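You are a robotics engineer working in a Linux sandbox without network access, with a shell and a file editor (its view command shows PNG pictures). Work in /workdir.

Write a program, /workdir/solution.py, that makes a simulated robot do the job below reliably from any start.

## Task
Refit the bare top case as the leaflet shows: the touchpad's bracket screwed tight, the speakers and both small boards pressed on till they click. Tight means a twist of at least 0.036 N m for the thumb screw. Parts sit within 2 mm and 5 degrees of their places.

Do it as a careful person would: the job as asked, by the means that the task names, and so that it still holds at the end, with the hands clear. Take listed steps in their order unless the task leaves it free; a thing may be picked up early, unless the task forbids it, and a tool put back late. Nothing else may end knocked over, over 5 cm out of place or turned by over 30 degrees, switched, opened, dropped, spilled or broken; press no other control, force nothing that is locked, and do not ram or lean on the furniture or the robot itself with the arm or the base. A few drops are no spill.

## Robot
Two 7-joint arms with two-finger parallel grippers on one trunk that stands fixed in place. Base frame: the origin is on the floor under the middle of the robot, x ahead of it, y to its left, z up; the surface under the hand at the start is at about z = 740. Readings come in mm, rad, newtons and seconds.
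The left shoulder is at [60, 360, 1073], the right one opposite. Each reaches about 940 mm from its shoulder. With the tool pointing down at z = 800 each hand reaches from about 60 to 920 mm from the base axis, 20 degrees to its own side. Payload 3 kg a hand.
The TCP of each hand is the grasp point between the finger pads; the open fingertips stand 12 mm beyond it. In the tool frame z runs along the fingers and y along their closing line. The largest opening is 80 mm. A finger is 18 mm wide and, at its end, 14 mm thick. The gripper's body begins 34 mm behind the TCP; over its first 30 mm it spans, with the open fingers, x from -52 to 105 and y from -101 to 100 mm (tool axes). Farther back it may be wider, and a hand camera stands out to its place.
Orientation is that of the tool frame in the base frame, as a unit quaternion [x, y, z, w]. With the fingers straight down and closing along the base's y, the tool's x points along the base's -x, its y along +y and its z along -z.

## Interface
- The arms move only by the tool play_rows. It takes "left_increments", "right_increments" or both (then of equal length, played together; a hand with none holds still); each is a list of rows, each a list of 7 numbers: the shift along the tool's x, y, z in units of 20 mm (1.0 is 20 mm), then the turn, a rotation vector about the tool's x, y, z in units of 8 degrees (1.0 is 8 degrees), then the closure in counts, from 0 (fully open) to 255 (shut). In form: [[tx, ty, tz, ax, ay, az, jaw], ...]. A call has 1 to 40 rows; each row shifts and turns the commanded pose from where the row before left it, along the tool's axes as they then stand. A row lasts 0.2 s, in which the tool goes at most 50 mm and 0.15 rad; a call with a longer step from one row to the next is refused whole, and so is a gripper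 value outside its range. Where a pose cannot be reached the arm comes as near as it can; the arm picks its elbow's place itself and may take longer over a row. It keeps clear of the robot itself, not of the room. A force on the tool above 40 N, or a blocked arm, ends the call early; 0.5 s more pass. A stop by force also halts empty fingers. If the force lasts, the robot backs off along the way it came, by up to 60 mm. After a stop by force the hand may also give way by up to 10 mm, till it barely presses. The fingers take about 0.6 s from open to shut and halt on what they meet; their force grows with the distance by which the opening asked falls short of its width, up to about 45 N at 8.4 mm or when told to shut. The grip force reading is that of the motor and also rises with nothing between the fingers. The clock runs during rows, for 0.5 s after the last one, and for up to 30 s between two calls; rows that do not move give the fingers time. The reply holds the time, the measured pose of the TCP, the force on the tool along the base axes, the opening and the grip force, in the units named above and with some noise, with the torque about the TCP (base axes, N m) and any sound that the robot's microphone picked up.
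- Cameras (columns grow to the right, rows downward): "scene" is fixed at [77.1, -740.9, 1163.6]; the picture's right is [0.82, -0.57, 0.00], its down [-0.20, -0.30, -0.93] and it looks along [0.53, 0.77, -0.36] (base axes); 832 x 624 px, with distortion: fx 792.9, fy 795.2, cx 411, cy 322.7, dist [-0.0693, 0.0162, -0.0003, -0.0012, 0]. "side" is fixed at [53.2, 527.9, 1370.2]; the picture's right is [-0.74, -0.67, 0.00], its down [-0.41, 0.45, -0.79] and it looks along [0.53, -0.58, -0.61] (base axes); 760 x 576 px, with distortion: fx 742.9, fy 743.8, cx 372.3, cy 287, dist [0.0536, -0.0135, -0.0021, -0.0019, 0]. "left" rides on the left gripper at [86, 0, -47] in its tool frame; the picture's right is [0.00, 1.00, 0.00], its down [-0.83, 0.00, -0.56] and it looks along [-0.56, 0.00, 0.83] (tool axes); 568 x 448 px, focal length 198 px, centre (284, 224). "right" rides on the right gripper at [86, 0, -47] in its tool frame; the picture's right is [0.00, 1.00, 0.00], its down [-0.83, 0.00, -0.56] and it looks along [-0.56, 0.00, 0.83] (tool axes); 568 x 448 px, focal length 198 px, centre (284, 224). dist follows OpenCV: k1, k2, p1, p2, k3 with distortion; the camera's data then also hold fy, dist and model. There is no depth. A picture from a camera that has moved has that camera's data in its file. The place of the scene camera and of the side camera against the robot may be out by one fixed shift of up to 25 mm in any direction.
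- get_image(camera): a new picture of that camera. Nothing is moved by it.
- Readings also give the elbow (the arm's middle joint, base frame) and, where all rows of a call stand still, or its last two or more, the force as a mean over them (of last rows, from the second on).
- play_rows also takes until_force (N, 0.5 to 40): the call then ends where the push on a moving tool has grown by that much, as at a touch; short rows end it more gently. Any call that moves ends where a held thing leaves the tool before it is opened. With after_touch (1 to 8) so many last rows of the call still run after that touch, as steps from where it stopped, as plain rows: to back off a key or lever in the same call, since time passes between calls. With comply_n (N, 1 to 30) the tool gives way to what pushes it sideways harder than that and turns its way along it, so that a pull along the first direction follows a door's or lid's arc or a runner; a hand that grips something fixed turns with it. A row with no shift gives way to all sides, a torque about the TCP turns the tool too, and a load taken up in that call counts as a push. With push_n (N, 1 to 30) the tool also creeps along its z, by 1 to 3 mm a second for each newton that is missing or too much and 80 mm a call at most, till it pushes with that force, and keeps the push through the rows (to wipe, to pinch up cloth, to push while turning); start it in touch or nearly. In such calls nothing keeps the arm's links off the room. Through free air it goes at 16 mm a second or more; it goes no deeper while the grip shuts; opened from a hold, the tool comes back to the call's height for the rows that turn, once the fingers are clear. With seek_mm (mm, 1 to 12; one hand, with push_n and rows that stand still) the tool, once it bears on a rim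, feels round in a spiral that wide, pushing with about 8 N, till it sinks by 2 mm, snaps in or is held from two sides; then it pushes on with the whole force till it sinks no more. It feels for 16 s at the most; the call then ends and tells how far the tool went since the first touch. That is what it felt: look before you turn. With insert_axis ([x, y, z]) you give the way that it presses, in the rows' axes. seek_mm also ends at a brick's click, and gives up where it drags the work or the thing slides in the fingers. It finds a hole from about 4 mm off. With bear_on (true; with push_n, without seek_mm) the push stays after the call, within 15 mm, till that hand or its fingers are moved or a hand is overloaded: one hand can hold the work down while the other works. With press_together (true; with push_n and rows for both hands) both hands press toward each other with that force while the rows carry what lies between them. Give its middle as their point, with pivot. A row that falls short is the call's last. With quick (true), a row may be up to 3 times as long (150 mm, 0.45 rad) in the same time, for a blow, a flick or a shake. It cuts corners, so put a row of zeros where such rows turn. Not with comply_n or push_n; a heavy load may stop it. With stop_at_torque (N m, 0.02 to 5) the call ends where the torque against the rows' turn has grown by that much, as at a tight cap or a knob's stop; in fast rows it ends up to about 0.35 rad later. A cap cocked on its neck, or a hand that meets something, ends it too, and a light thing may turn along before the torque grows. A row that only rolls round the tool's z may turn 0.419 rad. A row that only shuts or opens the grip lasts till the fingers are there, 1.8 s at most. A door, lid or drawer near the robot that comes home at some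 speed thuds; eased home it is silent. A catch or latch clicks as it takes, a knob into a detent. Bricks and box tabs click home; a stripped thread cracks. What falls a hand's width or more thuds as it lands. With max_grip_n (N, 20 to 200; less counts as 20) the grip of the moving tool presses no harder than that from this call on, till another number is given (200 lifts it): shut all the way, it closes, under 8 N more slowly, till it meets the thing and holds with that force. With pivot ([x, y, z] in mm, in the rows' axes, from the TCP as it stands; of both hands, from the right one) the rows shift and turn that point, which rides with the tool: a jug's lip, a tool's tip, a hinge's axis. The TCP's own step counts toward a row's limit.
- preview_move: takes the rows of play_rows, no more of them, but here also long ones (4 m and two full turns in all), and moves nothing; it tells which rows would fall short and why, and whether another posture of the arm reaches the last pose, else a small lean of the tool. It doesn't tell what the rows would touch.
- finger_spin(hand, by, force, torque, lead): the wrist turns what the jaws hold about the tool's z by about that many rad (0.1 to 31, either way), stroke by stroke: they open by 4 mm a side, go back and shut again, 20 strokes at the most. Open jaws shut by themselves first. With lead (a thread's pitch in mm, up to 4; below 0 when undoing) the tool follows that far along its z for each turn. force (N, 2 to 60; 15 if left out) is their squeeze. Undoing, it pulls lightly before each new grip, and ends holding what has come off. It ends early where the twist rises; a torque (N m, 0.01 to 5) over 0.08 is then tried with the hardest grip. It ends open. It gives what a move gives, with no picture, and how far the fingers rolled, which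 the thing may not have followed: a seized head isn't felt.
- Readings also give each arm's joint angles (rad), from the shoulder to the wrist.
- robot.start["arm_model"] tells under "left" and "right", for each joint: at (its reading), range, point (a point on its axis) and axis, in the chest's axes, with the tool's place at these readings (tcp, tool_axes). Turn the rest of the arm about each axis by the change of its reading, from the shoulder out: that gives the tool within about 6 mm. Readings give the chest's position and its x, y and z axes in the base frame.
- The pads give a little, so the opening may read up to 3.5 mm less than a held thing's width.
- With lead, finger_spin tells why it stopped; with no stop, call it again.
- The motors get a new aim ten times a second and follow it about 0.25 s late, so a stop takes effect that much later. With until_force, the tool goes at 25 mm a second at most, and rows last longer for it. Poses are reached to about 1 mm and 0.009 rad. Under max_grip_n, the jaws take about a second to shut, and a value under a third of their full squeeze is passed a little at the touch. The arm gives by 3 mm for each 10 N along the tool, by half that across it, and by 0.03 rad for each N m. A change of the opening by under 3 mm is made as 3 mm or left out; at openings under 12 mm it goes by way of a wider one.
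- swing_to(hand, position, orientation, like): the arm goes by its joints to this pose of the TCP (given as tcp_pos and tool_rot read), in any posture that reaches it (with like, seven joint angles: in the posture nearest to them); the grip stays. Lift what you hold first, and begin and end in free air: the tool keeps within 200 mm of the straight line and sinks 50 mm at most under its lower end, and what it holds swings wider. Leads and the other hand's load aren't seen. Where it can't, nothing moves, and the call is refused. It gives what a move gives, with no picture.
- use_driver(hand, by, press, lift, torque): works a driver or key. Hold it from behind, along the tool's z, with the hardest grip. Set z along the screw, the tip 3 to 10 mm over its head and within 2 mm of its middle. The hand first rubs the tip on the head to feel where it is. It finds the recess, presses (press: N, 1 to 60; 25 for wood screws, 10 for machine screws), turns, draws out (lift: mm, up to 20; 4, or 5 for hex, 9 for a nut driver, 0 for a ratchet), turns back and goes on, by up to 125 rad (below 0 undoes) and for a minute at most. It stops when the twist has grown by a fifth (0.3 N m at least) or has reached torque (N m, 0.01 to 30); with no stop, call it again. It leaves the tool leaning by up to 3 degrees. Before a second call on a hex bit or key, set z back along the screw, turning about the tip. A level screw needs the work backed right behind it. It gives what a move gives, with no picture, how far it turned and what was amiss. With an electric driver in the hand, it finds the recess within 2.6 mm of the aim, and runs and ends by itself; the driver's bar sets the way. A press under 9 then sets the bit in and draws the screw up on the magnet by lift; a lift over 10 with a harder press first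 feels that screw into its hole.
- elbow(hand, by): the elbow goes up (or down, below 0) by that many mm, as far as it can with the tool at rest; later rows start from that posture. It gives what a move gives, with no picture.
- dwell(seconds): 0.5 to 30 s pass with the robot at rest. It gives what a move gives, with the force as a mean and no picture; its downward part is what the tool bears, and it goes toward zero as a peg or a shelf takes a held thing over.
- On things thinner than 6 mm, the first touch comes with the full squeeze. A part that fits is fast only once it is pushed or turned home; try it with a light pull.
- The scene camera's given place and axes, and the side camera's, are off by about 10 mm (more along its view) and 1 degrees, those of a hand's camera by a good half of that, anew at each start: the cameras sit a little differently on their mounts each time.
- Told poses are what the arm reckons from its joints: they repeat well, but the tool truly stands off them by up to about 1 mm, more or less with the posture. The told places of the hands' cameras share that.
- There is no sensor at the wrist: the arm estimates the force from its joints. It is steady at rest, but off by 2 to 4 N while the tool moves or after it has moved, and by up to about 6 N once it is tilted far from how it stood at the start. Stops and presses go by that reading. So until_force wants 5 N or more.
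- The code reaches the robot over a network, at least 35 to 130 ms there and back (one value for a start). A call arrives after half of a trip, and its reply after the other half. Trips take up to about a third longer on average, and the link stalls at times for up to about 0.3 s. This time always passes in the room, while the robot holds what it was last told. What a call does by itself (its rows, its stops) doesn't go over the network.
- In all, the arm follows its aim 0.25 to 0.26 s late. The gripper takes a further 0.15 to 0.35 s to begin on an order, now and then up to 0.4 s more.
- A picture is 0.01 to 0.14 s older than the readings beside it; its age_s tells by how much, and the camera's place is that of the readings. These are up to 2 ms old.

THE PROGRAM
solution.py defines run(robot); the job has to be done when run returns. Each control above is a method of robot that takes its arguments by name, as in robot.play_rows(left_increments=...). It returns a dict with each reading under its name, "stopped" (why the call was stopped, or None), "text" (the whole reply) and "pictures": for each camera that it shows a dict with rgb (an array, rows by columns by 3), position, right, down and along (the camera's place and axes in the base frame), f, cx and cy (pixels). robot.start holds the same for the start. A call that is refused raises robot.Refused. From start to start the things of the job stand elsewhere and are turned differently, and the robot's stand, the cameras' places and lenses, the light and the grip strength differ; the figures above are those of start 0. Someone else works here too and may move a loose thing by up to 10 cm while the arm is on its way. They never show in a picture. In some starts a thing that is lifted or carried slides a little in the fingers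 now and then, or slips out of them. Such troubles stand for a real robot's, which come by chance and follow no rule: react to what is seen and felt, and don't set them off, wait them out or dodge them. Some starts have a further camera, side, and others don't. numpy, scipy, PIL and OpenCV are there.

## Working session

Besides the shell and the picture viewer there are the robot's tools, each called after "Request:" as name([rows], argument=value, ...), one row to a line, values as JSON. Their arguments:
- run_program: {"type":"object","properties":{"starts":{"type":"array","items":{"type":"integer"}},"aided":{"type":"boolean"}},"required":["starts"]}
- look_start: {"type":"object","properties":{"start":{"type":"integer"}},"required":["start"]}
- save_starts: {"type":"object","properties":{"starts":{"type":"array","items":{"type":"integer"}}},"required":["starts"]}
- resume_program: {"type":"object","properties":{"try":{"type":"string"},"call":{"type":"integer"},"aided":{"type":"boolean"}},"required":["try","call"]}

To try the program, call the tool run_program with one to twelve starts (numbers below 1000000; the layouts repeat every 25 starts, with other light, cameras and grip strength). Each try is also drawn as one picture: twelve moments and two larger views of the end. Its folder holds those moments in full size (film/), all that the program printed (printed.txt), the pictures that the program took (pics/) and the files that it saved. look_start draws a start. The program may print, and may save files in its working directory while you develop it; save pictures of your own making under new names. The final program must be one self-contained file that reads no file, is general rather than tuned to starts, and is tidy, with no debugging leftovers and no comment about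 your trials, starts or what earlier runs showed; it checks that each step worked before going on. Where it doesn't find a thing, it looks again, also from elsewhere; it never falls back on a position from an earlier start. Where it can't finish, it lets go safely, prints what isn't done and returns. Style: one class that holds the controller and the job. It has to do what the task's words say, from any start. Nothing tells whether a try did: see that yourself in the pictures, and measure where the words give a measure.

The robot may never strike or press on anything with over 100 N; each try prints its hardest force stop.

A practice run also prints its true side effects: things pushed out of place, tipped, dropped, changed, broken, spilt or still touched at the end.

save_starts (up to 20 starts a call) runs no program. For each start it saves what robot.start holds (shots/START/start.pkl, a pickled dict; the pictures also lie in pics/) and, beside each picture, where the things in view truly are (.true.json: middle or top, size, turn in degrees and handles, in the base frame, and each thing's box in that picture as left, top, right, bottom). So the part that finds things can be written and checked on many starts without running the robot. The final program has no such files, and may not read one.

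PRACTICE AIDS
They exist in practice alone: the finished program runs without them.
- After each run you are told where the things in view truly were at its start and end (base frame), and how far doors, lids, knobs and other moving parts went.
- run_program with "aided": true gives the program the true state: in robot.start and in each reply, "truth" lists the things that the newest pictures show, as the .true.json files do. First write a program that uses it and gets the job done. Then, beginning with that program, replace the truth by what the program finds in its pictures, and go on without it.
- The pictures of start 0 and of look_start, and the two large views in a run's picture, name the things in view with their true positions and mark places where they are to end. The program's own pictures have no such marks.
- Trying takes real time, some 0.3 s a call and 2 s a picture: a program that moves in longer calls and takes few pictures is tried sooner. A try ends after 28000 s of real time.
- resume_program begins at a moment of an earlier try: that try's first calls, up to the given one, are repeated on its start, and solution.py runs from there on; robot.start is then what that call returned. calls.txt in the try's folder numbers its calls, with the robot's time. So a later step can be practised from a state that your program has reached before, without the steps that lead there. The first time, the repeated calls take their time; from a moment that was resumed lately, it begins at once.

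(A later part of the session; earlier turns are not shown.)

```bash
cd /workdir/runs/014_start13; wc log.txt; sed -n 1,330p log.txt | grep -v '^ *[0-9.]* *fit_screw \[\. \. \.\] \[' | cut -c1-190 | sed -n 1,260p
```

```text
  1399  17595 100521 log.txt
   0.0 persist finding the case f
   0.0  find_case 
   0.0   #1 image left
   0.0   fit CASE <622.0 -28.0 752.0 y0.0 t0.0> [.] [6] [5] -> [<622.2 -27.6 756.7 y-0.0 t0.1> 0.93] 
   0.0   fit CASE <698.0 -32.0 752.0 y180.0 t0.0> [.] [6] [5] -> [<694.5 -28.0 755.5 y179.9 t0.9> 0.46] 
   0.0   fit CASE <654.0 -32.0 752.0 y-176.0 t0.0> [.] [6] [5] -> [<653.3 -27.7 759.6 y-177.9 t3.1> 0.30] 
   0.0   #2 image right
   0.0   fit CASE <622.0 -24.0 752.0 y0.0 t0.0> [.] [6] [5] -> [<620.4 -31.5 757.3 y0.0 t0.4> 0.82] 
   0.0   fit CASE <698.0 -24.0 752.0 y180.0 t0.0> [.] [6] [5] -> [<692.4 -30.0 755.7 y-179.7 t0.6> 0.49] 
   0.0   fit CASE <698.0 -40.0 752.0 y180.0 t0.0> [.] [6] [5] -> [<695.4 -38.1 751.7 y179.9 t0.8> 0.46] 
   0.0  survey 
   0.0   #3 r 5 <-222.6 -402.9 227.8 y19.8 t0.2> w 80.0 F [2.8, -0.8, -0.5]  
   2.2   #4 l 6 <-40.3 289.8 150.3 y-0.1 t15.1> w 80.0 F [-0.1, 1.5, -2.0]  
   4.0   #5 image left
   4.0   #6 l 11 <24.2 250.1 124.7 y-69.6 t0.2> w 80.0 F [0.8, 3.2, -1.7]  
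   6.9   #7 image left
   6.9   #8 l 11 <-59.8 19.8 130.4 y-0.1 t15.1> w 80.0 F [0.7, 0.9, -2.9]  
   9.8   #9 image left
   9.8   #10 l 4 <-50.2 0.3 75.6 y0.0 t0.5> w 80.0 F [0.7, 1.8, -0.4]  
  11.3   #11 image left
  11.3   #12 l 18 <-49.7 -0.0 75.5 y-120.0 t0.3> w 80.0 F [0.1, 1.4, -1.6]  
  15.7   #13 image left
  15.7   calibrate [5] <622.2 -27.6 752.0 y-0.0 t0.0> -> [<-2.9 1.5 4.8 y0.1 t0.3> <3.1 -2.4 0.4 y0.0 t0.0> 0.90] 
  15.7   #14 l 15 <-225.9 459.6 228.8 y-20.1 t0.2> w 80.0 F [0.9, 1.8, -0.7]  
  19.7   #15 r 7 <-39.8 -289.8 150.1 y-0.1 t14.9> w 80.0 F [1.0, -0.8, -1.2]  
  21.9   #16 image right
  21.9   #17 r 11 <25.4 -250.5 125.6 y70.0 t0.0> w 80.0 F [-0.3, -1.9, -0.4]  
  24.8   #18 image right
  24.8   #19 r 11 <-59.9 -19.5 130.2 y-0.2 t15.1> w 80.0 F [0.8, -1.9, -2.4]  
  27.7   #20 image right
  27.7   #21 r 4 <-49.6 0.3 75.3 y0.0 t0.0> w 80.0 F [-0.1, -1.5, 1.4]  
  29.2   #22 image right
  29.2   #23 r 18 <-49.7 0.1 75.2 y120.0 t0.3> w 80.0 F [1.8, -0.4, 1.2]  
  33.5   #24 image right
  33.5   calibrate [5] <625.3 -30.0 752.4 y0.0 t0.0> -> [<5.5 2.7 1.4 y-0.2 t0.7> <-0.7 -0.4 -1.1 y0.1 t0.1> 0.82] 
  33.5   find_leaflet [10]
  33.5    fit LEAFLET <199.0 -11.2 -11.8 y-4.1 t0.1> [10] [6] [5] -> [<195.6 -12.8 -8.2 y-3.9 t0.1> 0.62] 
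  33.5    fit LEAFLET <144.9 -74.2 -12.0 y-1.1 t0.1> [10] [6] [5] -> [<138.4 -72.6 -10.0 y-0.1 t0.2> 0.53] 
  33.5    fit LEAFLET <145.1 51.8 -11.7 y-0.1 t0.1> [10] [6] [5] -> [<138.4 54.1 -9.3 y-0.2 t0.1> 0.48] 
  33.5    fit LEAFLET <145.2 117.8 -11.6 y-0.1 t0.1> [10] [6] [5] -> [<140.1 117.9 -10.6 y0.0 t0.2> 0.44] 
  33.5    fit LEAFLET <174.8 -185.2 -12.2 y-9.1 t0.1> [10] [6] [5] -> [<178.2 -186.6 -11.8 y-11.2 t0.1> 0.34] 
  33.5    fit LEAFLET <175.0 -14.2 -11.8 y-12.1 t0.1> [10] [6] [5] -> [<181.7 -9.3 -11.1 y-13.1 t0.1> 0.26] 
  33.5    fit LEAFLET <178.1 33.8 -11.7 y-13.1 t0.1> [10] [6] [5] -> [<183.9 29.3 -11.0 y-14.5 t0.1> 0.25] 
  33.5    fit LEAFLET <172.2 138.8 -11.5 y11.9 t0.1> [10] [6] [5] -> [<175.6 138.9 -11.1 y12.9 t0.1> 0.28] 
  33.5   find_part bracket [10] [ 374.64  844.64 -460.35  399.65] 751.36 [] -> [<-44.2 250.3 5.0 y-3.0 t0.7> 0.88] (5s)
  33.5   find_part touchpad [10] [ 374.64  844.64 -460.35  399.65] 751.36 [bracket<-44.2 250.3 5.0 y-3.0 t0.7>] -> [<116.8 218.4 -4.7 y26.1 t1.8> 0.70] (5s)
  33.5   find_part speaker [10] [ 374.64  844.64 -460.35  399.65] 751.36 [bracket<-44.2 250.3 5.0 y-3.0 t0.7> touchpad<116.8 218.4 -4.7 y26.1 t1.8>] -> [<-134.3 200.4 4.9 y8.0 t0.0> 0.87] (2
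  33.5   find_part speaker [10] [ 374.64  844.64 -460.35  399.65] 751.36 [bracket<-44.2 250.3 5.0 y-3.0 t0.7> touchpad<116.8 218.4 -4.7 y26.1 t1.8> speaker<-134.3 200.4 4.9 y8.0 t0.0>] -> [<
  33.5   find_part port [10] [ 374.64  844.64 -460.35  399.65] 751.36 [4] -> [<-10.6 -304.8 4.6 y0.0 t0.8> 0.81] (3s)
  33.5   find_part bar [10] [ 374.64  844.64 -460.35  399.65] 751.36 [5] -> [<-105.9 -274.9 2.1 y1.6 t1.0> 0.69] (4s)
  33.5   find_part power [10] [ 374.64  844.64 -460.35  399.65] 751.36 [6] -> [<-10.3 -215.3 4.3 y-0.8 t1.3> 0.65] (3s)
  33.5   screw_spots [10] [ 374.64  844.64 -460.35  399.65] 10 -> [10] (8s)
  33.5  examine screw<-145.1 -63.8 1.7 y-0.1 t0.1>
  33.5   #25 r 5 <-167.4 -25.0 42.2 y120.0 t0.3> w 80.0 F [2.0, -0.9, 1.2]  
  65.2   #26 image right
  65.2   #27 r 18 <-100.0 -64.1 42.1 y-0.2 t0.2> w 80.0 F [-1.1, 0.1, -0.7]  
  69.7   #28 image right
  69.7   #29 r 10 <-167.3 -102.9 42.3 y60.0 t0.1> w 80.0 F [2.6, 0.0, -1.0]  
  72.4   #30 image right
  72.4   recognise screw<-145.1 -63.8 1.7 y-0.1 t0.1>
  72.4   recognise -> <-145.1 -64.6 2.8 y-0.1 t0.1> 
  72.4  examine screw<-152.6 -95.3 1.6 y-0.1 t0.1>
  72.4   #31 r 4 <-130.6 -56.6 42.1 y59.9 t0.1> w 80.0 F [0.9, 0.5, 0.1]  
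  74.2   #32 image right
  74.2   #33 r 18 <-197.7 -95.7 41.6 y-179.9 t0.4> w 80.0 F [1.4, -0.2, 0.6]  
  78.5   #34 image right
  78.5   #35 r 10 <-130.8 -134.7 41.7 y119.7 t0.1> w 80.0 F [0.2, -2.3, -2.0]  
  81.2   #36 image right
  81.2   recognise screw<-152.6 -95.3 1.6 y-0.1 t0.1>
  81.2   recognise -> <-152.3 -96.7 2.4 y-0.1 t0.1> 
  81.2  examine screw<25.5 -388.0 1.2 y-0.1 t0.1>
  81.2   #37 r 8 <2.4 -349.6 41.6 y119.8 t0.1> w 80.0 F [0.5, 0.2, -0.7]  
  83.8   #38 image right
  83.8   #39 r 18 <70.3 -388.6 41.5 y0.2 t0.4> w 80.0 F [0.3, 0.4, 0.5]  
  88.1   #40 image right
  88.1   #41 r 12 <24.6 -388.7 41.3 y-80.2 t0.3> w 80.0 F [1.0, -0.5, -0.9]  
  91.2   #42 image right
  91.2   recognise screw<25.5 -388.0 1.2 y-0.1 t0.1>
  91.2   recognise -> <25.6 -385.4 2.7 y-0.1 t0.1> 
  91.2  examine screw<-164.9 -314.3 1.1 y-0.1 t0.1>
  91.2   #43 r 6 <-143.5 -353.4 40.7 y-60.0 t0.2> w 80.0 F [-0.2, -2.1, 0.3]  
  93.7   #44 image right
  93.7   #45 r 18 <-142.9 -276.1 41.6 y60.0 t0.1> w 80.0 F [0.8, -1.8, -0.8]  
  98.0   #46 image right
  98.0   #47 r 12 <-165.5 -314.6 41.0 y140.0 t0.2> w 80.0 F [0.0, -1.9, -0.9]  
 101.1   #48 image right
 101.1   recognise screw<-164.9 -314.3 1.1 y-0.1 t0.1>
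 101.1   recognise -> <-165.4 -313.3 2.0 y-0.1 t0.1> 
 101.1 persist -> True 
 101.1 persist touchpad f
 101.1  install touchpad <-50.1 0.0 -3.8 y0.0 t0.0>
 101.1   make_room touchpad<116.8 218.4 -4.7 y26.1 t1.8> <-50.1 0.0 -3.8 y0.0 t0.0>
 101.1   plan touchpad<116.8 218.4 -4.7 y26.1 t1.8> [36] [[<-50.1 0.0 -3.8 y0.0 t0.0> 0]] -> plan(left c1.3 w14 <-50.1 0.0 -3.8 y0.0 t0.0>) 
 101.1   examine touchpad<116.8 218.4 -4.7 y26.1 t1.8> left
 101.1    #49 r 18 <-226.5 -399.6 228.1 y19.9 t0.3> w 80.0 F [-0.2, -1.3, -2.6]  
 105.7    #50 l 15 <159.3 203.2 35.5 y-20.1 t0.2> w 80.0 F [0.8, 0.4, -2.4]  
 109.4    #51 image left
 109.4    #52 l 24 <82.6 189.1 35.8 y-139.8 t0.3> w 80.0 F [0.4, 0.9, -0.5]  
 114.9    #53 image left
 114.9    recognise touchpad<116.8 218.4 -4.7 y26.1 t1.8>
 114.9     fit_part touchpad <116.8 218.4 -4.7 y26.1 t1.8> [. .] [10] -> [<115.7 219.2 -3.3 y26.2 t0.2> 0.82] 
 114.9    recognise -> <115.7 219.2 -3.3 y26.2 t0.2> 
 114.9   sits touchpad<115.7 219.2 -3.3 y26.2 t0.2> <-50.1 0.0 -3.8 y0.0 t0.0> -> False 
 114.9   plan touchpad<115.7 219.2 -3.3 y26.2 t0.2> [36] [[<-50.1 0.0 -3.8 y0.0 t0.0> 0]] -> plan(left c0.1 w14 <-50.1 0.0 -3.8 y0.0 t0.0>) 
 114.9   pick touchpad<115.7 219.2 -3.3 y26.2 t0.2> plan(left c0.1 w14 <-50.1 0.0 -3.8 y0.0 t0.0>)
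 114.9    #54 l 12 <108.2 235.2 43.4 y-63.9 t0.5> w 22.6 F [0.0, 1.6, -1.5]  
 118.1    #55 image left
 118.1    confirm touchpad<115.7 219.2 -3.3 y26.2 t0.2> .
 118.1     fit touchpad <115.7 219.2 -3.3 y26.2 t0.2> [. . .] [6] [4] [10] -> [<115.7 219.3 -3.3 y26.2 t0.2> 0.82] 
 118.1     fit touchpad <115.7 219.3 -3.3 y26.2 t0.2> [.] [6] [1.50 1.50] [10] -> [<115.8 219.3 -3.4 y26.1 t0.1> 0.84] 
 118.1    come_down left <107.8 235.4 17.5 y-63.8 t0.2>
 118.1     settle left <107.8 235.3 27.5 y-63.8 t0.2>
 118.1      #56 l 3 <108.0 234.6 27.7 y-63.9 t0.5> w 22.6 F [0.7, 0.3, -1.4]  
 119.4      #57 l 1 <108.1 234.7 27.9 y-63.9 t0.5> w 22.6 F [0.8, 0.3, -1.5]  
 120.2      #58 l 1 <107.5 236.0 28.1 y-63.9 t0.5> w 22.6 F [1.0, 0.3, -1.1]  
 121.0      #59 l 1 <107.6 236.0 27.1 y-63.9 t0.5> w 22.6 F [0.8, 0.4, -1.7]  
 121.8      #60 l 1 <108.0 234.8 28.1 y-63.9 t0.5> w 22.6 F [1.3, 1.0, -2.1]  
 122.6      #61 l 1 <108.1 234.8 27.2 y-63.9 t0.5> w 22.6 F [1.5, 0.9, -1.5]  
 123.4     #62 l 5 <107.7 235.6 17.1 y-63.9 t0.5> w 22.6 F [0.8, 2.2, -1.5] until_force=6 
 125.0    #63 l 3 <107.8 235.5 17.2 y-63.9 t0.5> w 13.3 F [0.9, 2.4, -2.0]  
 126.6    lift left
 126.6     #64 l 4 <107.8 235.4 29.0 y-63.9 t0.5> w 13.3 F [0.8, 1.0, -2.0] until_force=15 
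 128.0     #65 l 2 <108.1 235.8 41.8 y-63.9 t0.5> w 13.3 F [1.6, 0.8, -2.9]  
 129.0   press_home <-50.1 0.0 -3.8 y0.0 t0.0>
 129.0    line_up <-50.1 0.0 -3.8 y0.0 t0.0>
 129.0     #66 l 11 <-49.8 18.0 42.7 y-89.6 t0.3> w 13.3 F [1.7, 0.5, -2.6]  
 131.8     #67 image left
 131.8     refit_grip .
 131.8      fit touchpad <-49.7 -0.2 22.3 y0.3 t0.0> [.] [0.1 0.3 0.3 0.3 0.2 0.2] [1.50 1.50] -> [<-49.6 -0.2 22.2 y0.2 t0.1> 0.72] 
 131.8      fit touchpad <-49.7 -0.2 22.3 y0.3 t0.0> [.] [0.1  3.01 3.01 5.   0.2  0.2 ] [7] -> [<-49.6 0.8 22.5 y0.2 t0.1> 0.80] 
 131.8     refit_case [.]
 131.8      fit CASE <624.6 -30.3 751.4 y0.1 t0.1> [.] [6] [5] [11] -> [<0.5 0.2 1.1 y-0.2 t0.0> 0.92] 
 131.8     #68 l 3 <-49.2 17.7 25.2 y-89.5 t0.3> w 13.3 F [0.7, 1.0, -1.1]  
 133.2     #69 image left
 133.2     refit_grip .
 133.2      fit touchpad <-49.0 -0.5 4.7 y0.4 t0.1> [.] [0.1 0.3 0.3 0.3 0.2 0.2] [1.50 1.50] -> [<-49.0 -0.5 4.6 y0.4 t0.0> 0.70] 
 133.2      fit touchpad <-49.0 -0.5 4.7 y0.4 t0.1> [.] [0.11 3.01 3.01 5.   0.21 0.2 ] [7] -> [<-49.0 0.3 4.8 y0.4 t0.3> 0.83] 
 133.2     refit_case [.]
 133.2      fit CASE <625.2 -30.1 752.4 y-0.1 t0.1> [.] [6] [5] [11] -> [<0.0 -0.0 0.1 y0.0 t0.0> 0.88] 
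 133.2     settle left <-50.3 17.3 24.2 y-89.9 t0.1> 46.00
 133.2      #70 l 1 <-49.4 17.6 25.1 y-89.5 t0.3> w 13.3 F [0.7, 0.9, -1.2]  
 134.1      #71 l 1 <-50.0 17.3 24.0 y-90.0 t0.4> w 13.3 F [0.5, 0.7, -1.1]  
 134.9      #72 l 1 <-49.9 17.3 24.1 y-90.0 t0.4> w 13.3 F [0.6, 0.7, -1.1]  
 135.7      #73 l 1 <-49.9 17.3 24.1 y-90.0 t0.4> w 13.3 F [0.5, 0.7, -1.1]  
 136.5      #74 l 1 <-51.2 16.7 25.1 y-90.0 t0.4> w 13.3 F [1.0, 2.2, -1.2]  
 137.3      #75 l 1 <-50.2 17.0 24.1 y-90.0 t0.4> w 13.3 F [0.7, 2.2, -1.9]  
 138.1    #76 l 5 <-50.2 17.3 16.1 y-90.2 t0.4> w 13.3 F [-0.6, 3.7, 3.3] until_force=6 
 139.7    height_over <-50.1 0.0 -3.8 y0.0 t0.0> -> -0.61 
 139.7    height_over <-50.1 0.0 -3.8 y0.0 t0.0> -> -0.61 
 139.7    height_over <-50.1 0.0 -3.8 y0.0 t0.0> -> -0.61 
 139.7   release 
 139.7    #77 l 3 <-50.3 17.3 16.1 y-90.0 t0.4> w 22.3 F [0.6, 2.1, -1.6]  
 141.8    #78 l 4 <-49.9 17.3 39.3 y-90.0 t0.4> w 22.3 F [1.6, 1.6, -1.4]  
 143.2   examine touchpad<-50.3 0.1 -4.4 y-0.2 t0.3> left
 143.2    #79 l 4 <-42.8 -44.0 33.0 y-79.6 t0.2> w 79.5 F [0.9, 1.3, -2.7]  
 144.8    #80 image left
 144.8    #81 l 12 <-49.8 -0.5 35.5 y-159.9 t0.1> w 79.5 F [1.5, 1.5, -2.3]  
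 147.9    #82 image left
 147.9    recognise touchpad<-50.3 0.1 -4.4 y-0.2 t0.3>
 147.9     fit_part touchpad <-50.3 0.1 -4.4 y-0.2 t0.3> [. .] [10] -> [<-50.2 -0.3 -4.6 y0.1 t0.3> 0.89] 
 147.9    recognise -> <-50.2 -0.3 -4.6 y0.1 t0.3> 
 147.9   sits touchpad<-50.2 -0.3 -4.6 y0.1 t0.3> <-50.1 0.0 -3.8 y0.0 t0.0> -> True 
 147.9  install -> True 
 147.9 persist -> True 
 147.9 persist bracket f
 147.9  install bracket <-50.1 0.0 2.7 y0.0 t0.0>
 147.9   make_room bracket<-45.5 250.0 3.8 y-2.9 t0.7> <-50.1 0.0 2.7 y0.0 t0.0>
 147.9   plan bracket<-45.5 250.0 3.8 y-2.9 t0.7> [54] [[<-50.2 0.0 2.7 y0.0 t0.0> 0]] -> plan(left c3.1 w54 <-50.2 0.0 2.7 y0.0 t0.0>) 
 147.9   examine bracket<-45.5 250.0 3.8 y-2.9 t0.7> left
 147.9    #83 l 7 <-87.8 234.0 43.7 y-159.7 t0.2> w 79.5 F [1.0, 1.6, -0.9]  
 150.3    #84 image left
 150.3    #85 l 18 <-10.9 220.5 44.1 y-39.8 t0.0> w 79.5 F [0.0, 0.9, -2.5]  
 154.6    #86 image left
 154.6    recognise bracket<-45.5 250.0 3.8 y-2.9 t0.7>
 154.6     fit_part bracket <-45.5 250.0 3.8 y-2.9 t0.7> [. .] [10] -> [<-45.4 250.2 4.4 y-2.9 t0.3> 0.77] 
 154.6    recognise -> <-45.4 250.2 4.4 y-2.9 t0.3> 
 154.6   sits bracket<-45.4 250.2 4.4 y-2.9 t0.3> <-50.1 0.0 2.7 y0.0 t0.0> -> False 
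 154.6   plan bracket<-45.4 250.2 4.4 y-2.9 t0.3> [54] [[<-50.2 0.0 2.7 y0.0 t0.0> 0]] -> plan(left c2.0 w54 <-50.2 0.0 2.7 y0.0 t0.0>) 
 154.6   pick bracket<-45.4 250.2 4.4 y-2.9 t0.3> plan(left c2.0 w54 <-50.2 0.0 2.7 y0.0 t0.0>)
 154.6    #87 l 9 <-45.4 249.7 43.7 y-93.1 t0.2> w 62.6 F [-0.7, 2.2, -3.2]  
 157.2    #88 image left
 157.2    confirm bracket<-45.4 250.2 4.4 y-2.9 t0.3> .
 157.2     fit bracket <-45.4 250.2 4.4 y-2.9 t0.3> [. . .] [6] [4] [10] -> [<-45.4 250.2 4.4 y-2.9 t0.3> 0.79] 
 157.2     fit bracket <-45.4 250.2 4.4 y-2.9 t0.3> [.] [6] [1.50 1.50] [10] -> [<-45.5 250.2 4.2 y-2.9 t0.2> 0.87] 
 157.2    come_down left <-45.5 250.2 18.9 y-92.9 t0.3>
 157.2     settle left <-45.5 250.2 28.9 y-92.9 t0.3>
 157.2      #89 l 3 <-45.3 249.8 28.6 y-93.1 t0.2> w 62.6 F [0.4, 2.4, -1.5]  
 158.5      #90 l 1 <-45.3 249.9 28.6 y-93.1 t0.2> w 62.6 F [0.5, 2.4, -1.5]  
 159.3      #91 l 1 <-45.3 249.9 28.6 y-93.1 t0.2> w 62.6 F [0.4, 2.4, -1.5]  
 160.1      #92 l 1 <-45.3 249.9 28.6 y-93.1 t0.2> w 62.6 F [0.4, 2.4, -1.5]  
 160.9      #93 l 1 <-45.6 251.1 28.9 y-93.1 t0.2> w 62.6 F [0.6, 2.4, -2.0]  
 161.7      #94 l 1 <-46.3 249.8 28.7 y-93.1 t0.2> w 62.6 F [0.1, 1.8, -2.4]  
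 162.5     #95 l 5 <-46.2 249.8 19.7 y-93.1 t0.2> w 62.6 F [-0.1, 2.4, -1.5] until_force=6 
 164.1     #96 l 2 <-46.3 250.0 18.6 y-93.1 t0.2> w 62.6 F [0.4, 2.2, -0.6] until_force=6 
 165.2    #97 l 3 <-46.3 250.2 18.6 y-93.1 t0.4> w 53.1 F [-0.1, 2.3, -0.6]  
 166.8    lift left
 166.8     #98 l 4 <-45.9 249.7 30.1 y-93.0 t0.2> w 53.1 F [0.9, 2.4, -3.1] until_force=15 
 168.2     #99 l 2 <-46.2 249.8 42.9 y-93.1 t0.2> w 53.1 F [0.3, 2.4, -2.1]  
 169.3   press_home <-50.1 0.0 2.7 y0.0 t0.0>
 169.3    line_up <-50.1 0.0 2.7 y0.0 t0.0>
 169.3     #100 l 11 <-49.8 -1.1 41.4 y-90.2 t0.2> w 53.1 F [2.5, 1.2, -1.3]  
 172.1     #101 image left
 172.1     refit_grip .
 172.1      fit bracket <-49.9 -0.8 27.1 y-0.1 t0.1> [.] [0.1 0.3 0.3 0.3 0.2 0.2] [1.50 1.50] -> [<-49.8 -0.6 27.0 y-0.1 t0.1> 0.76] 
 172.1      fit bracket <-49.9 -0.8 27.1 y-0.1 t0.1> [.] [0.1  3.01 3.01 5.   0.2  0.2 ] [7] -> [<-49.9 -0.8 27.5 y-0.1 t1.4> 0.68] 
 172.1     refit_case [.]
 172.1      fit CASE <625.2 -30.2 752.5 y-0.1 t0.1> [.] [6] [5] [11] -> [<0.1 -0.1 -0.2 y0.0 t0.0> 0.91] 
 172.1     #102 l 3 <-49.4 -1.1 28.7 y-89.7 t0.2> w 53.1 F [0.2, 1.0, -2.9]  
 173.4     #103 image left
 173.4     refit_grip .
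 173.4      fit bracket <-49.4 -0.6 14.4 y0.3 t0.2> [.] [0.1 0.3 0.3 0.3 0.2 0.2] [1.50 1.50] -> [<-49.5 -0.8 14.2 y0.4 t0.2> 0.78] 
 173.4      fit bracket <-49.4 -0.6 14.4 y0.3 t0.2> [.] [0.1  3.01 3.01 5.   0.21 0.2 ] [7] -> [<-49.5 -1.0 14.0 y0.4 t0.2> 0.80] 
 173.4     refit_case [.]
 173.4      fit CASE <625.3 -30.3 752.3 y-0.0 t0.1> [.] [6] [5] [11] -> [<-0.0 0.2 -0.1 y-0.0 t0.0> 0.90] 
 173.4     settle left <-50.2 -0.3 28.7 y-90.0 t0.2> 60.90
 173.4      #104 l 1 <-49.5 -1.4 28.6 y-89.7 t0.2> w 53.1 F [0.2, 1.0, -2.9]  
 174.4      #105 l 1 <-49.9 -0.4 28.6 y-90.2 t0.2> w 53.1 F [0.7, 0.3, -3.0]  
 175.2      #106 l 1 <-49.9 -0.5 28.5 y-90.2 t0.2> w 53.1 F [0.7, 0.3, -3.0]  
 176.0      #107 l 1 <-50.7 0.1 28.6 y-90.2 t0.3> w 53.1 F [0.2, 1.7, -2.9]  
 176.9      #108 l 1 <-50.5 -0.7 29.4 y-90.2 t0.3> w 53.1 F [0.7, 1.8, -3.0]  
 177.7      #109 l 1 <-50.5 -0.4 28.6 y-89.7 t0.2> w 53.1 F [1.0, 1.6, -2.4]  
 178.5    #110 l 7 <-49.9 -0.7 18.0 y-89.7 t0.3> w 53.1 F [-0.3, 2.1, -1.6] until_force=6 stopped in row 7 (left hand): FORCE
 180.6    height_over <-50.1 0.0 2.7 y0.0 t0.0> -> 0.73 
 180.6    height_over <-50.1 0.0 2.7 y0.0 t0.0> -> 0.73 
 180.6    height_over <-50.1 0.0 2.7 y0.0 t0.0> -> 0.73 
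 180.6   release 
 180.6    #111 l 3 <-49.9 -0.7 18.0 y-89.7 t0.2> w 62.1 F [-0.2, 2.1, -1.4]  
 182.2    #112 l 4 <-50.0 -0.6 42.7 y-89.7 t0.2> w 62.1 F [0.9, 1.9, -3.2]  
 183.5   examine bracket<-49.9 -0.4 3.4 y0.4 t0.2> left
 183.5    #113 l 3 <-41.8 -45.6 42.9 y-79.9 t0.2> w 80.0 F [0.6, 2.8, -1.6]  
 184.8    #114 image left
 184.8    #115 l 12 <-49.4 -1.3 42.9 y-160.0 t0.3> w 80.0 F [1.8, 1.7, -1.4]  
 188.0    #116 image left
 188.0    recognise bracket<-49.9 -0.4 3.4 y0.4 t0.2>
 188.0     fit_part bracket <-49.9 -0.4 3.4 y0.4 t0.2> [. .] [10] -> [<-49.9 -0.4 3.2 y0.3 t0.6> 0.72] 
 188.0    recognise -> <-49.9 -0.4 3.2 y0.3 t0.6> 
 188.0   sits bracket<-49.9 -0.4 3.2 y0.3 t0.6> <-50.1 0.0 2.7 y0.0 t0.0> -> True 
 188.0  install -> True 
 188.0 persist -> True 
 188.0 persist thumb screw 1 f
 188.0  fasten <-32.1 54.5 10.5 y0.0 t0.0>
 188.0   make_room screw<-145.6 -65.1 2.0 y0.1 t0.1> <-32.1 54.5 10.5 y0.0 t0.0>
 188.0   examine screw<-145.6 -65.1 2.0 y0.1 t0.1>
 188.0    #117 l 6 <-188.3 -81.3 42.2 y-159.9 t0.3> w 80.0 F [1.0, 1.3, -1.9]  
 190.0    #118 image left
 190.0    #119 l 18 <-110.9 -95.1 41.4 y-40.1 t0.2> w 80.0 F [0.7, 0.2, -0.2]  
 194.3    #120 image left
 194.3    #121 l 10 <-137.9 -22.2 42.2 y-100.1 t0.2> w 80.0 F [0.5, 0.7, 0.0]  
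 197.0    #122 image left
 197.0    recognise screw<-145.6 -65.1 2.0 y0.1 t0.1>
 197.0    recognise -> <-145.2 -65.0 3.1 y0.1 t0.1> 
 197.0   plan screw<-145.2 -65.0 3.1 y0.1 t0.1> [24] [[<-32.2 54.5 10.5 y0.0 t0.0> 0]] -> plan(left c1.5 w9.6 <-32.2 54.5 10.5 y0.0 t0.0>) 
 197.0   pick screw<-145.2 -65.0 3.1 y0.1 t0.1> plan(left c1.5 w9.6 <-32.2 54.5 10.5 y0.0 t0.0>)
 197.0    #123 l 3 <-145.0 -66.4 38.6 y-90.0 t0.3> w 13.9 F [1.6, 2.1, -0.7]  
 199.2    #124 image left
 199.2    confirm screw<-145.2 -65.0 3.1 y0.1 t0.1> .
 199.2     fit screw <-145.2 -65.0 3.1 y0.1 t0.1> [4] [1.  1.  1.  0.1 0.1 0.1] [4] [10] -> [<-145.1 -65.0 3.1 y0.1 t0.1> 0.83] 
 199.2     fit screw <-145.1 -65.0 3.1 y0.1 t0.1> [.] [6] [1.50 1.50] [10] -> [<-145.1 -64.9 3.0 y0.1 t0.1> 0.81] 
 199.2    come_down left <-145.1 -65.0 13.7 y-89.9 t0.1>
 199.2     settle left <-145.2 -65.0 23.7 y-89.9 t0.1>
```

View /workdir/runs/014_start13/film.png

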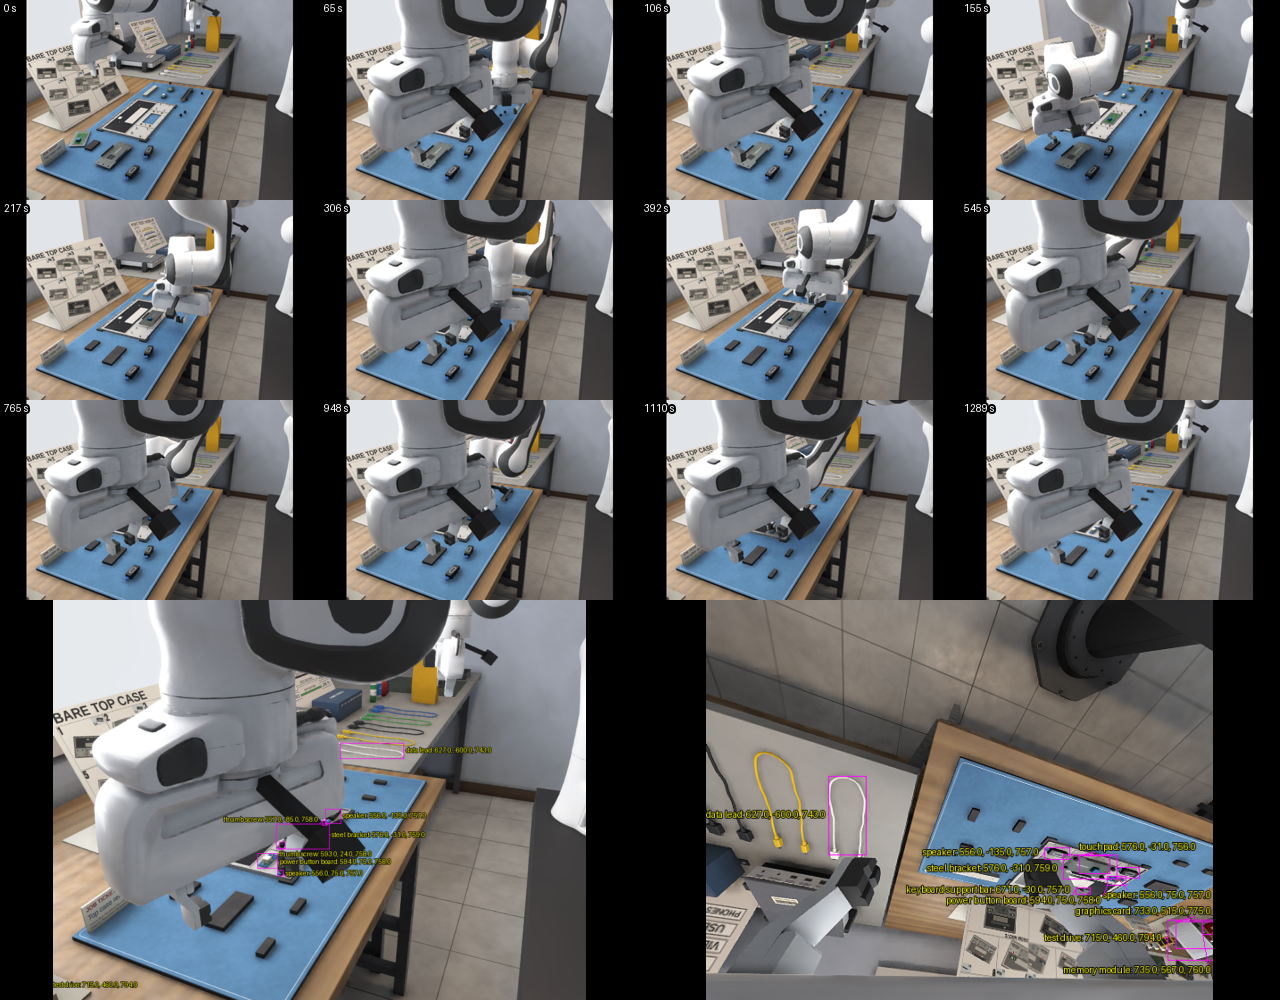

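```bash
cd /workdir/runs/014_start13; awk '$1>=199 && $1<=300' log.txt | cut -c1-200 | grep -v "image left\|image right" | head -150
```

```text
 199.2    confirm screw<-145.2 -65.0 3.1 y0.1 t0.1> .
 199.2     fit screw <-145.2 -65.0 3.1 y0.1 t0.1> [4] [1.  1.  1.  0.1 0.1 0.1] [4] [10] -> [<-145.1 -65.0 3.1 y0.1 t0.1> 0.83] 
 199.2     fit screw <-145.1 -65.0 3.1 y0.1 t0.1> [.] [6] [1.50 1.50] [10] -> [<-145.1 -64.9 3.0 y0.1 t0.1> 0.81] 
 199.2    come_down left <-145.1 -65.0 13.7 y-89.9 t0.1>
 199.2     settle left <-145.2 -65.0 23.7 y-89.9 t0.1>
 199.2      #125 l 3 <-145.1 -66.3 23.5 y-90.0 t0.3> w 13.9 F [1.7, 1.5, -0.6]  
 200.5      #126 l 1 <-144.7 -65.0 23.7 y-90.0 t0.3> w 13.9 F [1.5, 1.1, -1.5]  
 201.3      #127 l 1 <-145.7 -65.6 23.6 y-90.0 t0.3> w 13.9 F [1.7, 0.9, -1.2]  
 202.1      #128 l 1 <-144.7 -65.1 23.5 y-90.0 t0.3> w 13.9 F [1.1, 0.8, -1.5]  
 202.9      #129 l 1 <-144.7 -65.1 23.4 y-90.0 t0.3> w 13.9 F [1.0, 0.8, -1.5]  
 203.7      #130 l 1 <-144.7 -65.1 23.4 y-90.0 t0.3> w 13.9 F [1.0, 0.8, -1.5]  
 204.5     #131 l 5 <-145.6 -64.8 13.9 y-90.0 t0.4> w 13.9 F [1.7, 0.9, -2.3] until_force=6 
 206.2    #132 l 3 <-145.6 -64.8 13.9 y-90.0 t0.4> w 8.7 F [1.6, 0.9, -2.5]  
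 207.8    lift left
 207.8     #133 l 4 <-146.0 -65.3 26.2 y-90.0 t0.3> w 8.7 F [0.9, 0.7, -0.6] until_force=15 
 209.4     #134 l 2 <-145.4 -65.5 38.6 y-90.0 t0.2> w 8.7 F [0.5, 0.9, -0.8]  
 210.4   line_up <-32.1 54.5 10.5 y0.0 t0.0>
 210.4    #135 l 14 <-31.8 53.8 46.2 y0.1 t0.5> w 8.7 F [-0.1, 1.2, -2.1]  
 213.9    refit_grip .
 213.9     fit screw <-31.7 53.8 35.3 y0.2 t0.2> [.] [0.3 0.1 0.3 0.2 0.3 0.2] [1.50 1.50] -> [<-31.7 53.8 35.2 y0.2 t0.2> 0.31] 
 213.9     fit screw <-31.7 53.8 35.3 y0.2 t0.2> [.] [3.01 0.1  3.01 0.2  5.   0.2 ] [7] -> [<-30.8 53.8 35.7 y0.2 t0.4> 0.82] 
 213.9    refit_grip !! RuntimeError('it has slid in the fingers')
 213.9   line_up !! RuntimeError('it has slid in the fingers')
 213.9  fasten !! RuntimeError('it has slid in the fingers')
 213.9  put_down 
 213.9   set_down <-175.0 30.0 3.7 y-90.0 t0.0>
 213.9    #137 l 14 <-175.0 28.7 39.6 y-90.2 t0.3> w 8.7 F [1.5, 0.7, -1.9]  
 217.4    #138 l 3 <-174.9 29.1 20.5 y-90.2 t0.3> w 8.7 F [-0.1, 1.4, -1.8]  
 218.6    #139 l 9 <-174.5 29.1 13.2 y-90.2 t0.3> w 8.7 F [1.2, 1.4, -2.0] until_force=6 stopped in row 7 (left hand): FORCE
 220.7    release 
 220.7     #140 l 3 <-174.4 29.1 13.2 y-90.2 t0.3> w 13.6 F [1.2, 1.4, -1.9]  
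 222.3     #141 l 4 <-174.8 29.2 38.4 y-90.2 t0.3> w 13.6 F [-1.3, -0.4, -1.6]  
 223.7  fasten <-32.1 54.5 10.5 y0.0 t0.0>
 223.7   make_room screw<-174.6 29.0 2.3 y-90.1 t0.2> <-32.1 54.5 10.5 y0.0 t0.0>
 223.7   examine screw<-174.6 29.0 2.3 y-90.1 t0.2>
 223.7    #142 l 3 <-182.8 -15.8 42.2 y-100.2 t0.2> w 80.0 F [1.0, 1.6, -2.0]  
 225.5    #144 l 18 <-132.5 43.4 42.1 y20.0 t0.2> w 80.0 F [0.9, 1.0, -0.6]  
 229.8    #146 l 10 <-209.0 56.7 42.5 y-40.1 t0.2> w 80.0 F [0.8, 2.5, -1.3]  
 232.6    recognise screw<-174.6 29.0 2.3 y-90.1 t0.2>
 232.6     fit_screw [. . .] [450.75  -1.   754.63] [. bracket<-49.9 -0.4 3.2 y0.3 t0.6>] -> [<-178.4 33.5 0.5 y168.7 t90.0> 0.88] 
 232.6    recognise -> <-178.4 33.5 0.5 y168.7 t90.0> 
 232.6   set_aside screw<-178.4 33.5 0.5 y168.7 t90.0>
 232.6    plan screw<-178.4 33.5 0.5 y168.7 t90.0> [.] -> plan(left c2.7 w2.3 None) 
 232.6    pick screw<-178.4 33.5 0.5 y168.7 t90.0> plan(left c2.7 w2.3 None)
 232.6     #148 l 22 <-166.2 29.8 34.3 y168.7 t0.1> w 7.8 F [1.5, 0.6, -1.4]  
 237.9     confirm screw<-178.4 33.5 0.5 y168.7 t90.0> .
 237.9      fit screw <-178.4 33.5 0.5 y168.7 t90.0> [4] [1.  1.  1.  3.1 0.1 0.1] [4] [10] -> [<-178.4 33.5 0.5 y169.3 t90.0> 0.81] 
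 237.9      fit screw <-178.4 33.5 0.5 y169.3 t90.0> [.] [6] [1.50 1.50] [10] -> [<-178.5 33.6 0.6 y169.3 t90.0> 0.80] 
 237.9     come_down left <-164.6 30.9 9.2 y169.4 t0.1>
 237.9      settle left <-164.6 30.9 19.2 y169.4 t0.1>
 237.9       #150 l 3 <-164.3 30.5 19.0 y169.2 t0.1> w 7.8 F [0.0, 1.1, -1.5]  
 239.3       #151 l 1 <-164.2 30.5 19.1 y169.2 t0.1> w 7.8 F [0.1, 1.1, -1.5]  
 240.1       #152 l 1 <-164.2 30.5 19.1 y169.2 t0.1> w 7.8 F [0.1, 1.1, -1.5]  
 240.9       #153 l 1 <-164.2 30.5 19.1 y169.2 t0.1> w 7.8 F [0.1, 1.1, -1.5]  
 241.7       #154 l 1 <-165.1 30.8 19.6 y169.2 t0.1> w 7.8 F [-1.0, 1.1, -1.9]  
 242.4       #155 l 1 <-165.2 30.7 19.6 y169.2 t0.1> w 7.8 F [-1.1, 1.1, -1.8]  
 243.3      #156 l 5 <-165.3 30.5 8.9 y169.2 t0.1> w 7.8 F [0.3, 1.1, -0.8] until_force=6 
 244.9     #157 l 4 <-167.0 31.3 9.0 y169.2 t0.1> w 7.8 F [0.9, 0.9, -1.0]  
 246.3     #158 l 3 <-167.0 31.3 8.9 y169.2 t0.1> w 1.2 F [0.8, 0.9, -1.1]  
 247.7     lift left
 247.7      #159 l 4 <-166.8 31.4 20.9 y169.2 t0.1> w 1.2 F [-0.1, 1.1, -2.9] until_force=15 
 249.1      #160 l 2 <-167.5 31.5 34.1 y169.2 t0.2> w 1.2 F [0.8, 0.8, -2.8]  
 250.1    hand_over 
 250.1     #161 l 15 <-149.9 40.7 114.4 y-90.2 t0.0> w 1.2 F [-0.4, 1.7, -0.6]  
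 253.7     #162 r 20 <-150.5 -42.3 108.2 y-90.2 t90.3> w 24.4 F [2.1, -1.4, -5.3]  
 258.3     settle right <-149.9 7.8 105.7 y-90.2 t89.9>
 258.3      #163 r 6 <-150.1 8.2 106.5 y-90.1 t90.3> w 24.4 F [1.6, -1.3, -5.1]  
 260.1      #164 r 1 <-150.2 8.3 105.2 y-90.1 t90.3> w 24.4 F [1.0, -1.7, -4.6]  
 261.0      #165 r 1 <-149.6 7.4 105.4 y-90.1 t90.2> w 24.4 F [0.7, -0.9, -4.5]  
 261.8      #166 r 1 <-150.2 8.3 106.4 y-90.1 t90.2> w 24.4 F [0.8, -0.8, -4.5]  
 262.6      #167 r 1 <-149.9 7.9 106.0 y-90.1 t90.1> w 24.4 F [1.2, -0.6, -4.4]  
 263.4     #168 r 5 <-149.0 17.8 105.7 y-90.1 t90.1> w 24.4 F [1.6, -1.6, -5.0] until_force=6 
 264.9     #169 r 3 <-150.0 18.0 105.9 y-90.0 t90.2> w 8.4 F [-0.6, -1.4, -4.5]  
 266.5     #170 l 3 <-149.7 40.7 114.3 y-90.2 t0.2> w 20.3 F [1.4, 1.0, -1.7]  
 268.1     #171 l 5 <-149.9 100.8 114.0 y-90.2 t0.2> w 20.3 F [-0.5, 0.1, -1.2]  
 269.7    put_down 
 269.7     set_down <-175.0 30.0 3.7 y90.0 t0.0>
 269.7      #172 l 11 <-226.0 459.5 228.3 y-20.2 t0.3> w 20.3 F [1.2, 1.5, -1.3]  
 272.6      #173 r 28 <-174.7 31.3 39.4 y89.8 t0.1> w 8.4 F [1.2, -1.3, -1.7]  
 278.8      #174 r 3 <-174.5 31.3 20.2 y89.8 t0.1> w 8.4 F [0.7, -2.0, -1.5]  
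 280.0      #175 r 9 <-174.5 30.7 13.7 y89.8 t0.1> w 8.4 F [1.1, -1.6, 0.1] until_force=6 stopped in row 7 (right hand): FORCE
 282.1      release 
 282.1       #176 r 3 <-174.4 30.7 13.7 y89.8 t0.1> w 14.2 F [1.1, -1.5, 0.3]  
 283.7       #177 r 4 <-174.3 30.1 38.6 y89.7 t0.1> w 14.2 F [1.4, -0.2, -2.4]  
 285.1  fasten -> False 
 285.1  fasten <-32.1 54.5 10.5 y0.0 t0.0>
 285.1   make_room screw<-174.5 30.7 3.1 y89.9 t0.1> <-32.1 54.5 10.5 y0.0 t0.0>
 285.1   examine screw<-174.5 30.7 3.1 y89.9 t0.1>
 285.1    #178 r 3 <-182.3 75.8 43.4 y100.1 t0.1> w 80.0 F [-0.3, -2.9, -2.0]  
 286.4    #180 r 18 <-132.2 16.2 43.1 y-20.0 t0.4> w 80.0 F [1.3, 0.2, -1.3]  
 290.7    #182 r 10 <-208.1 2.9 43.0 y40.2 t0.3> w 80.0 F [3.2, -0.7, -1.8]  
 293.5    recognise screw<-174.5 30.7 3.1 y89.9 t0.1>
 293.5     fit_screw [. . .] [450.81   0.78 755.4 ] [. bracket<-49.9 -0.4 3.2 y0.3 t0.6>] -> [<-174.4 32.1 2.1 y0.1 t0.1> 0.79] 
 293.5    recognise -> <-174.4 32.1 2.1 y0.1 t0.1> 
 293.5   plan screw<-174.4 32.1 2.1 y0.1 t0.1> [24] [[<-32.2 54.5 10.5 y0.0 t0.0> 0]] -> plan(right c1.5 w9.6 <-32.2 54.5 10.5 y0.0 t0.0>) 
 293.5   pick screw<-174.4 32.1 2.1 y0.1 t0.1> plan(right c1.5 w9.6 <-32.2 54.5 10.5 y0.0 t0.0>)
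 293.5    #184 r 9 <-173.6 32.4 37.8 y89.8 t0.1> w 13.6 F [-0.7, -1.4, -0.9]  
 296.2    confirm screw<-174.4 32.1 2.1 y0.1 t0.1> .
 296.2     fit screw <-174.4 32.1 2.1 y0.1 t0.1> [4] [1.  1.  1.  0.1 0.1 0.1] [4] [10] -> [<-174.4 32.1 1.9 y0.1 t0.1> 0.66] 
 296.2     fit screw <-174.4 32.1 1.9 y0.1 t0.1> [.] [6] [1.50 1.50] [10] -> [<-174.3 32.1 1.9 y0.1 t0.1> 0.58] 
 296.2    come_down right <-174.4 32.1 12.5 y90.1 t0.1>
 296.2     settle right <-174.4 32.1 22.5 y90.1 t0.1>
 296.2      #186 r 3 <-173.2 32.6 22.7 y89.7 t0.1> w 13.6 F [-0.6, -2.3, 0.4]  
 297.6      #187 r 1 <-174.4 31.9 22.9 y89.7 t0.1> w 13.6 F [0.6, -2.1, 0.1]  
 298.3      #188 r 1 <-174.3 32.0 22.9 y89.7 t0.1> w 13.6 F [0.6, -2.1, 0.2]  
 299.1     #189 r 5 <-174.5 32.2 12.0 y89.8 t0.1> w 13.6 F [0.3, -0.3, 0.9] until_force=6 
```

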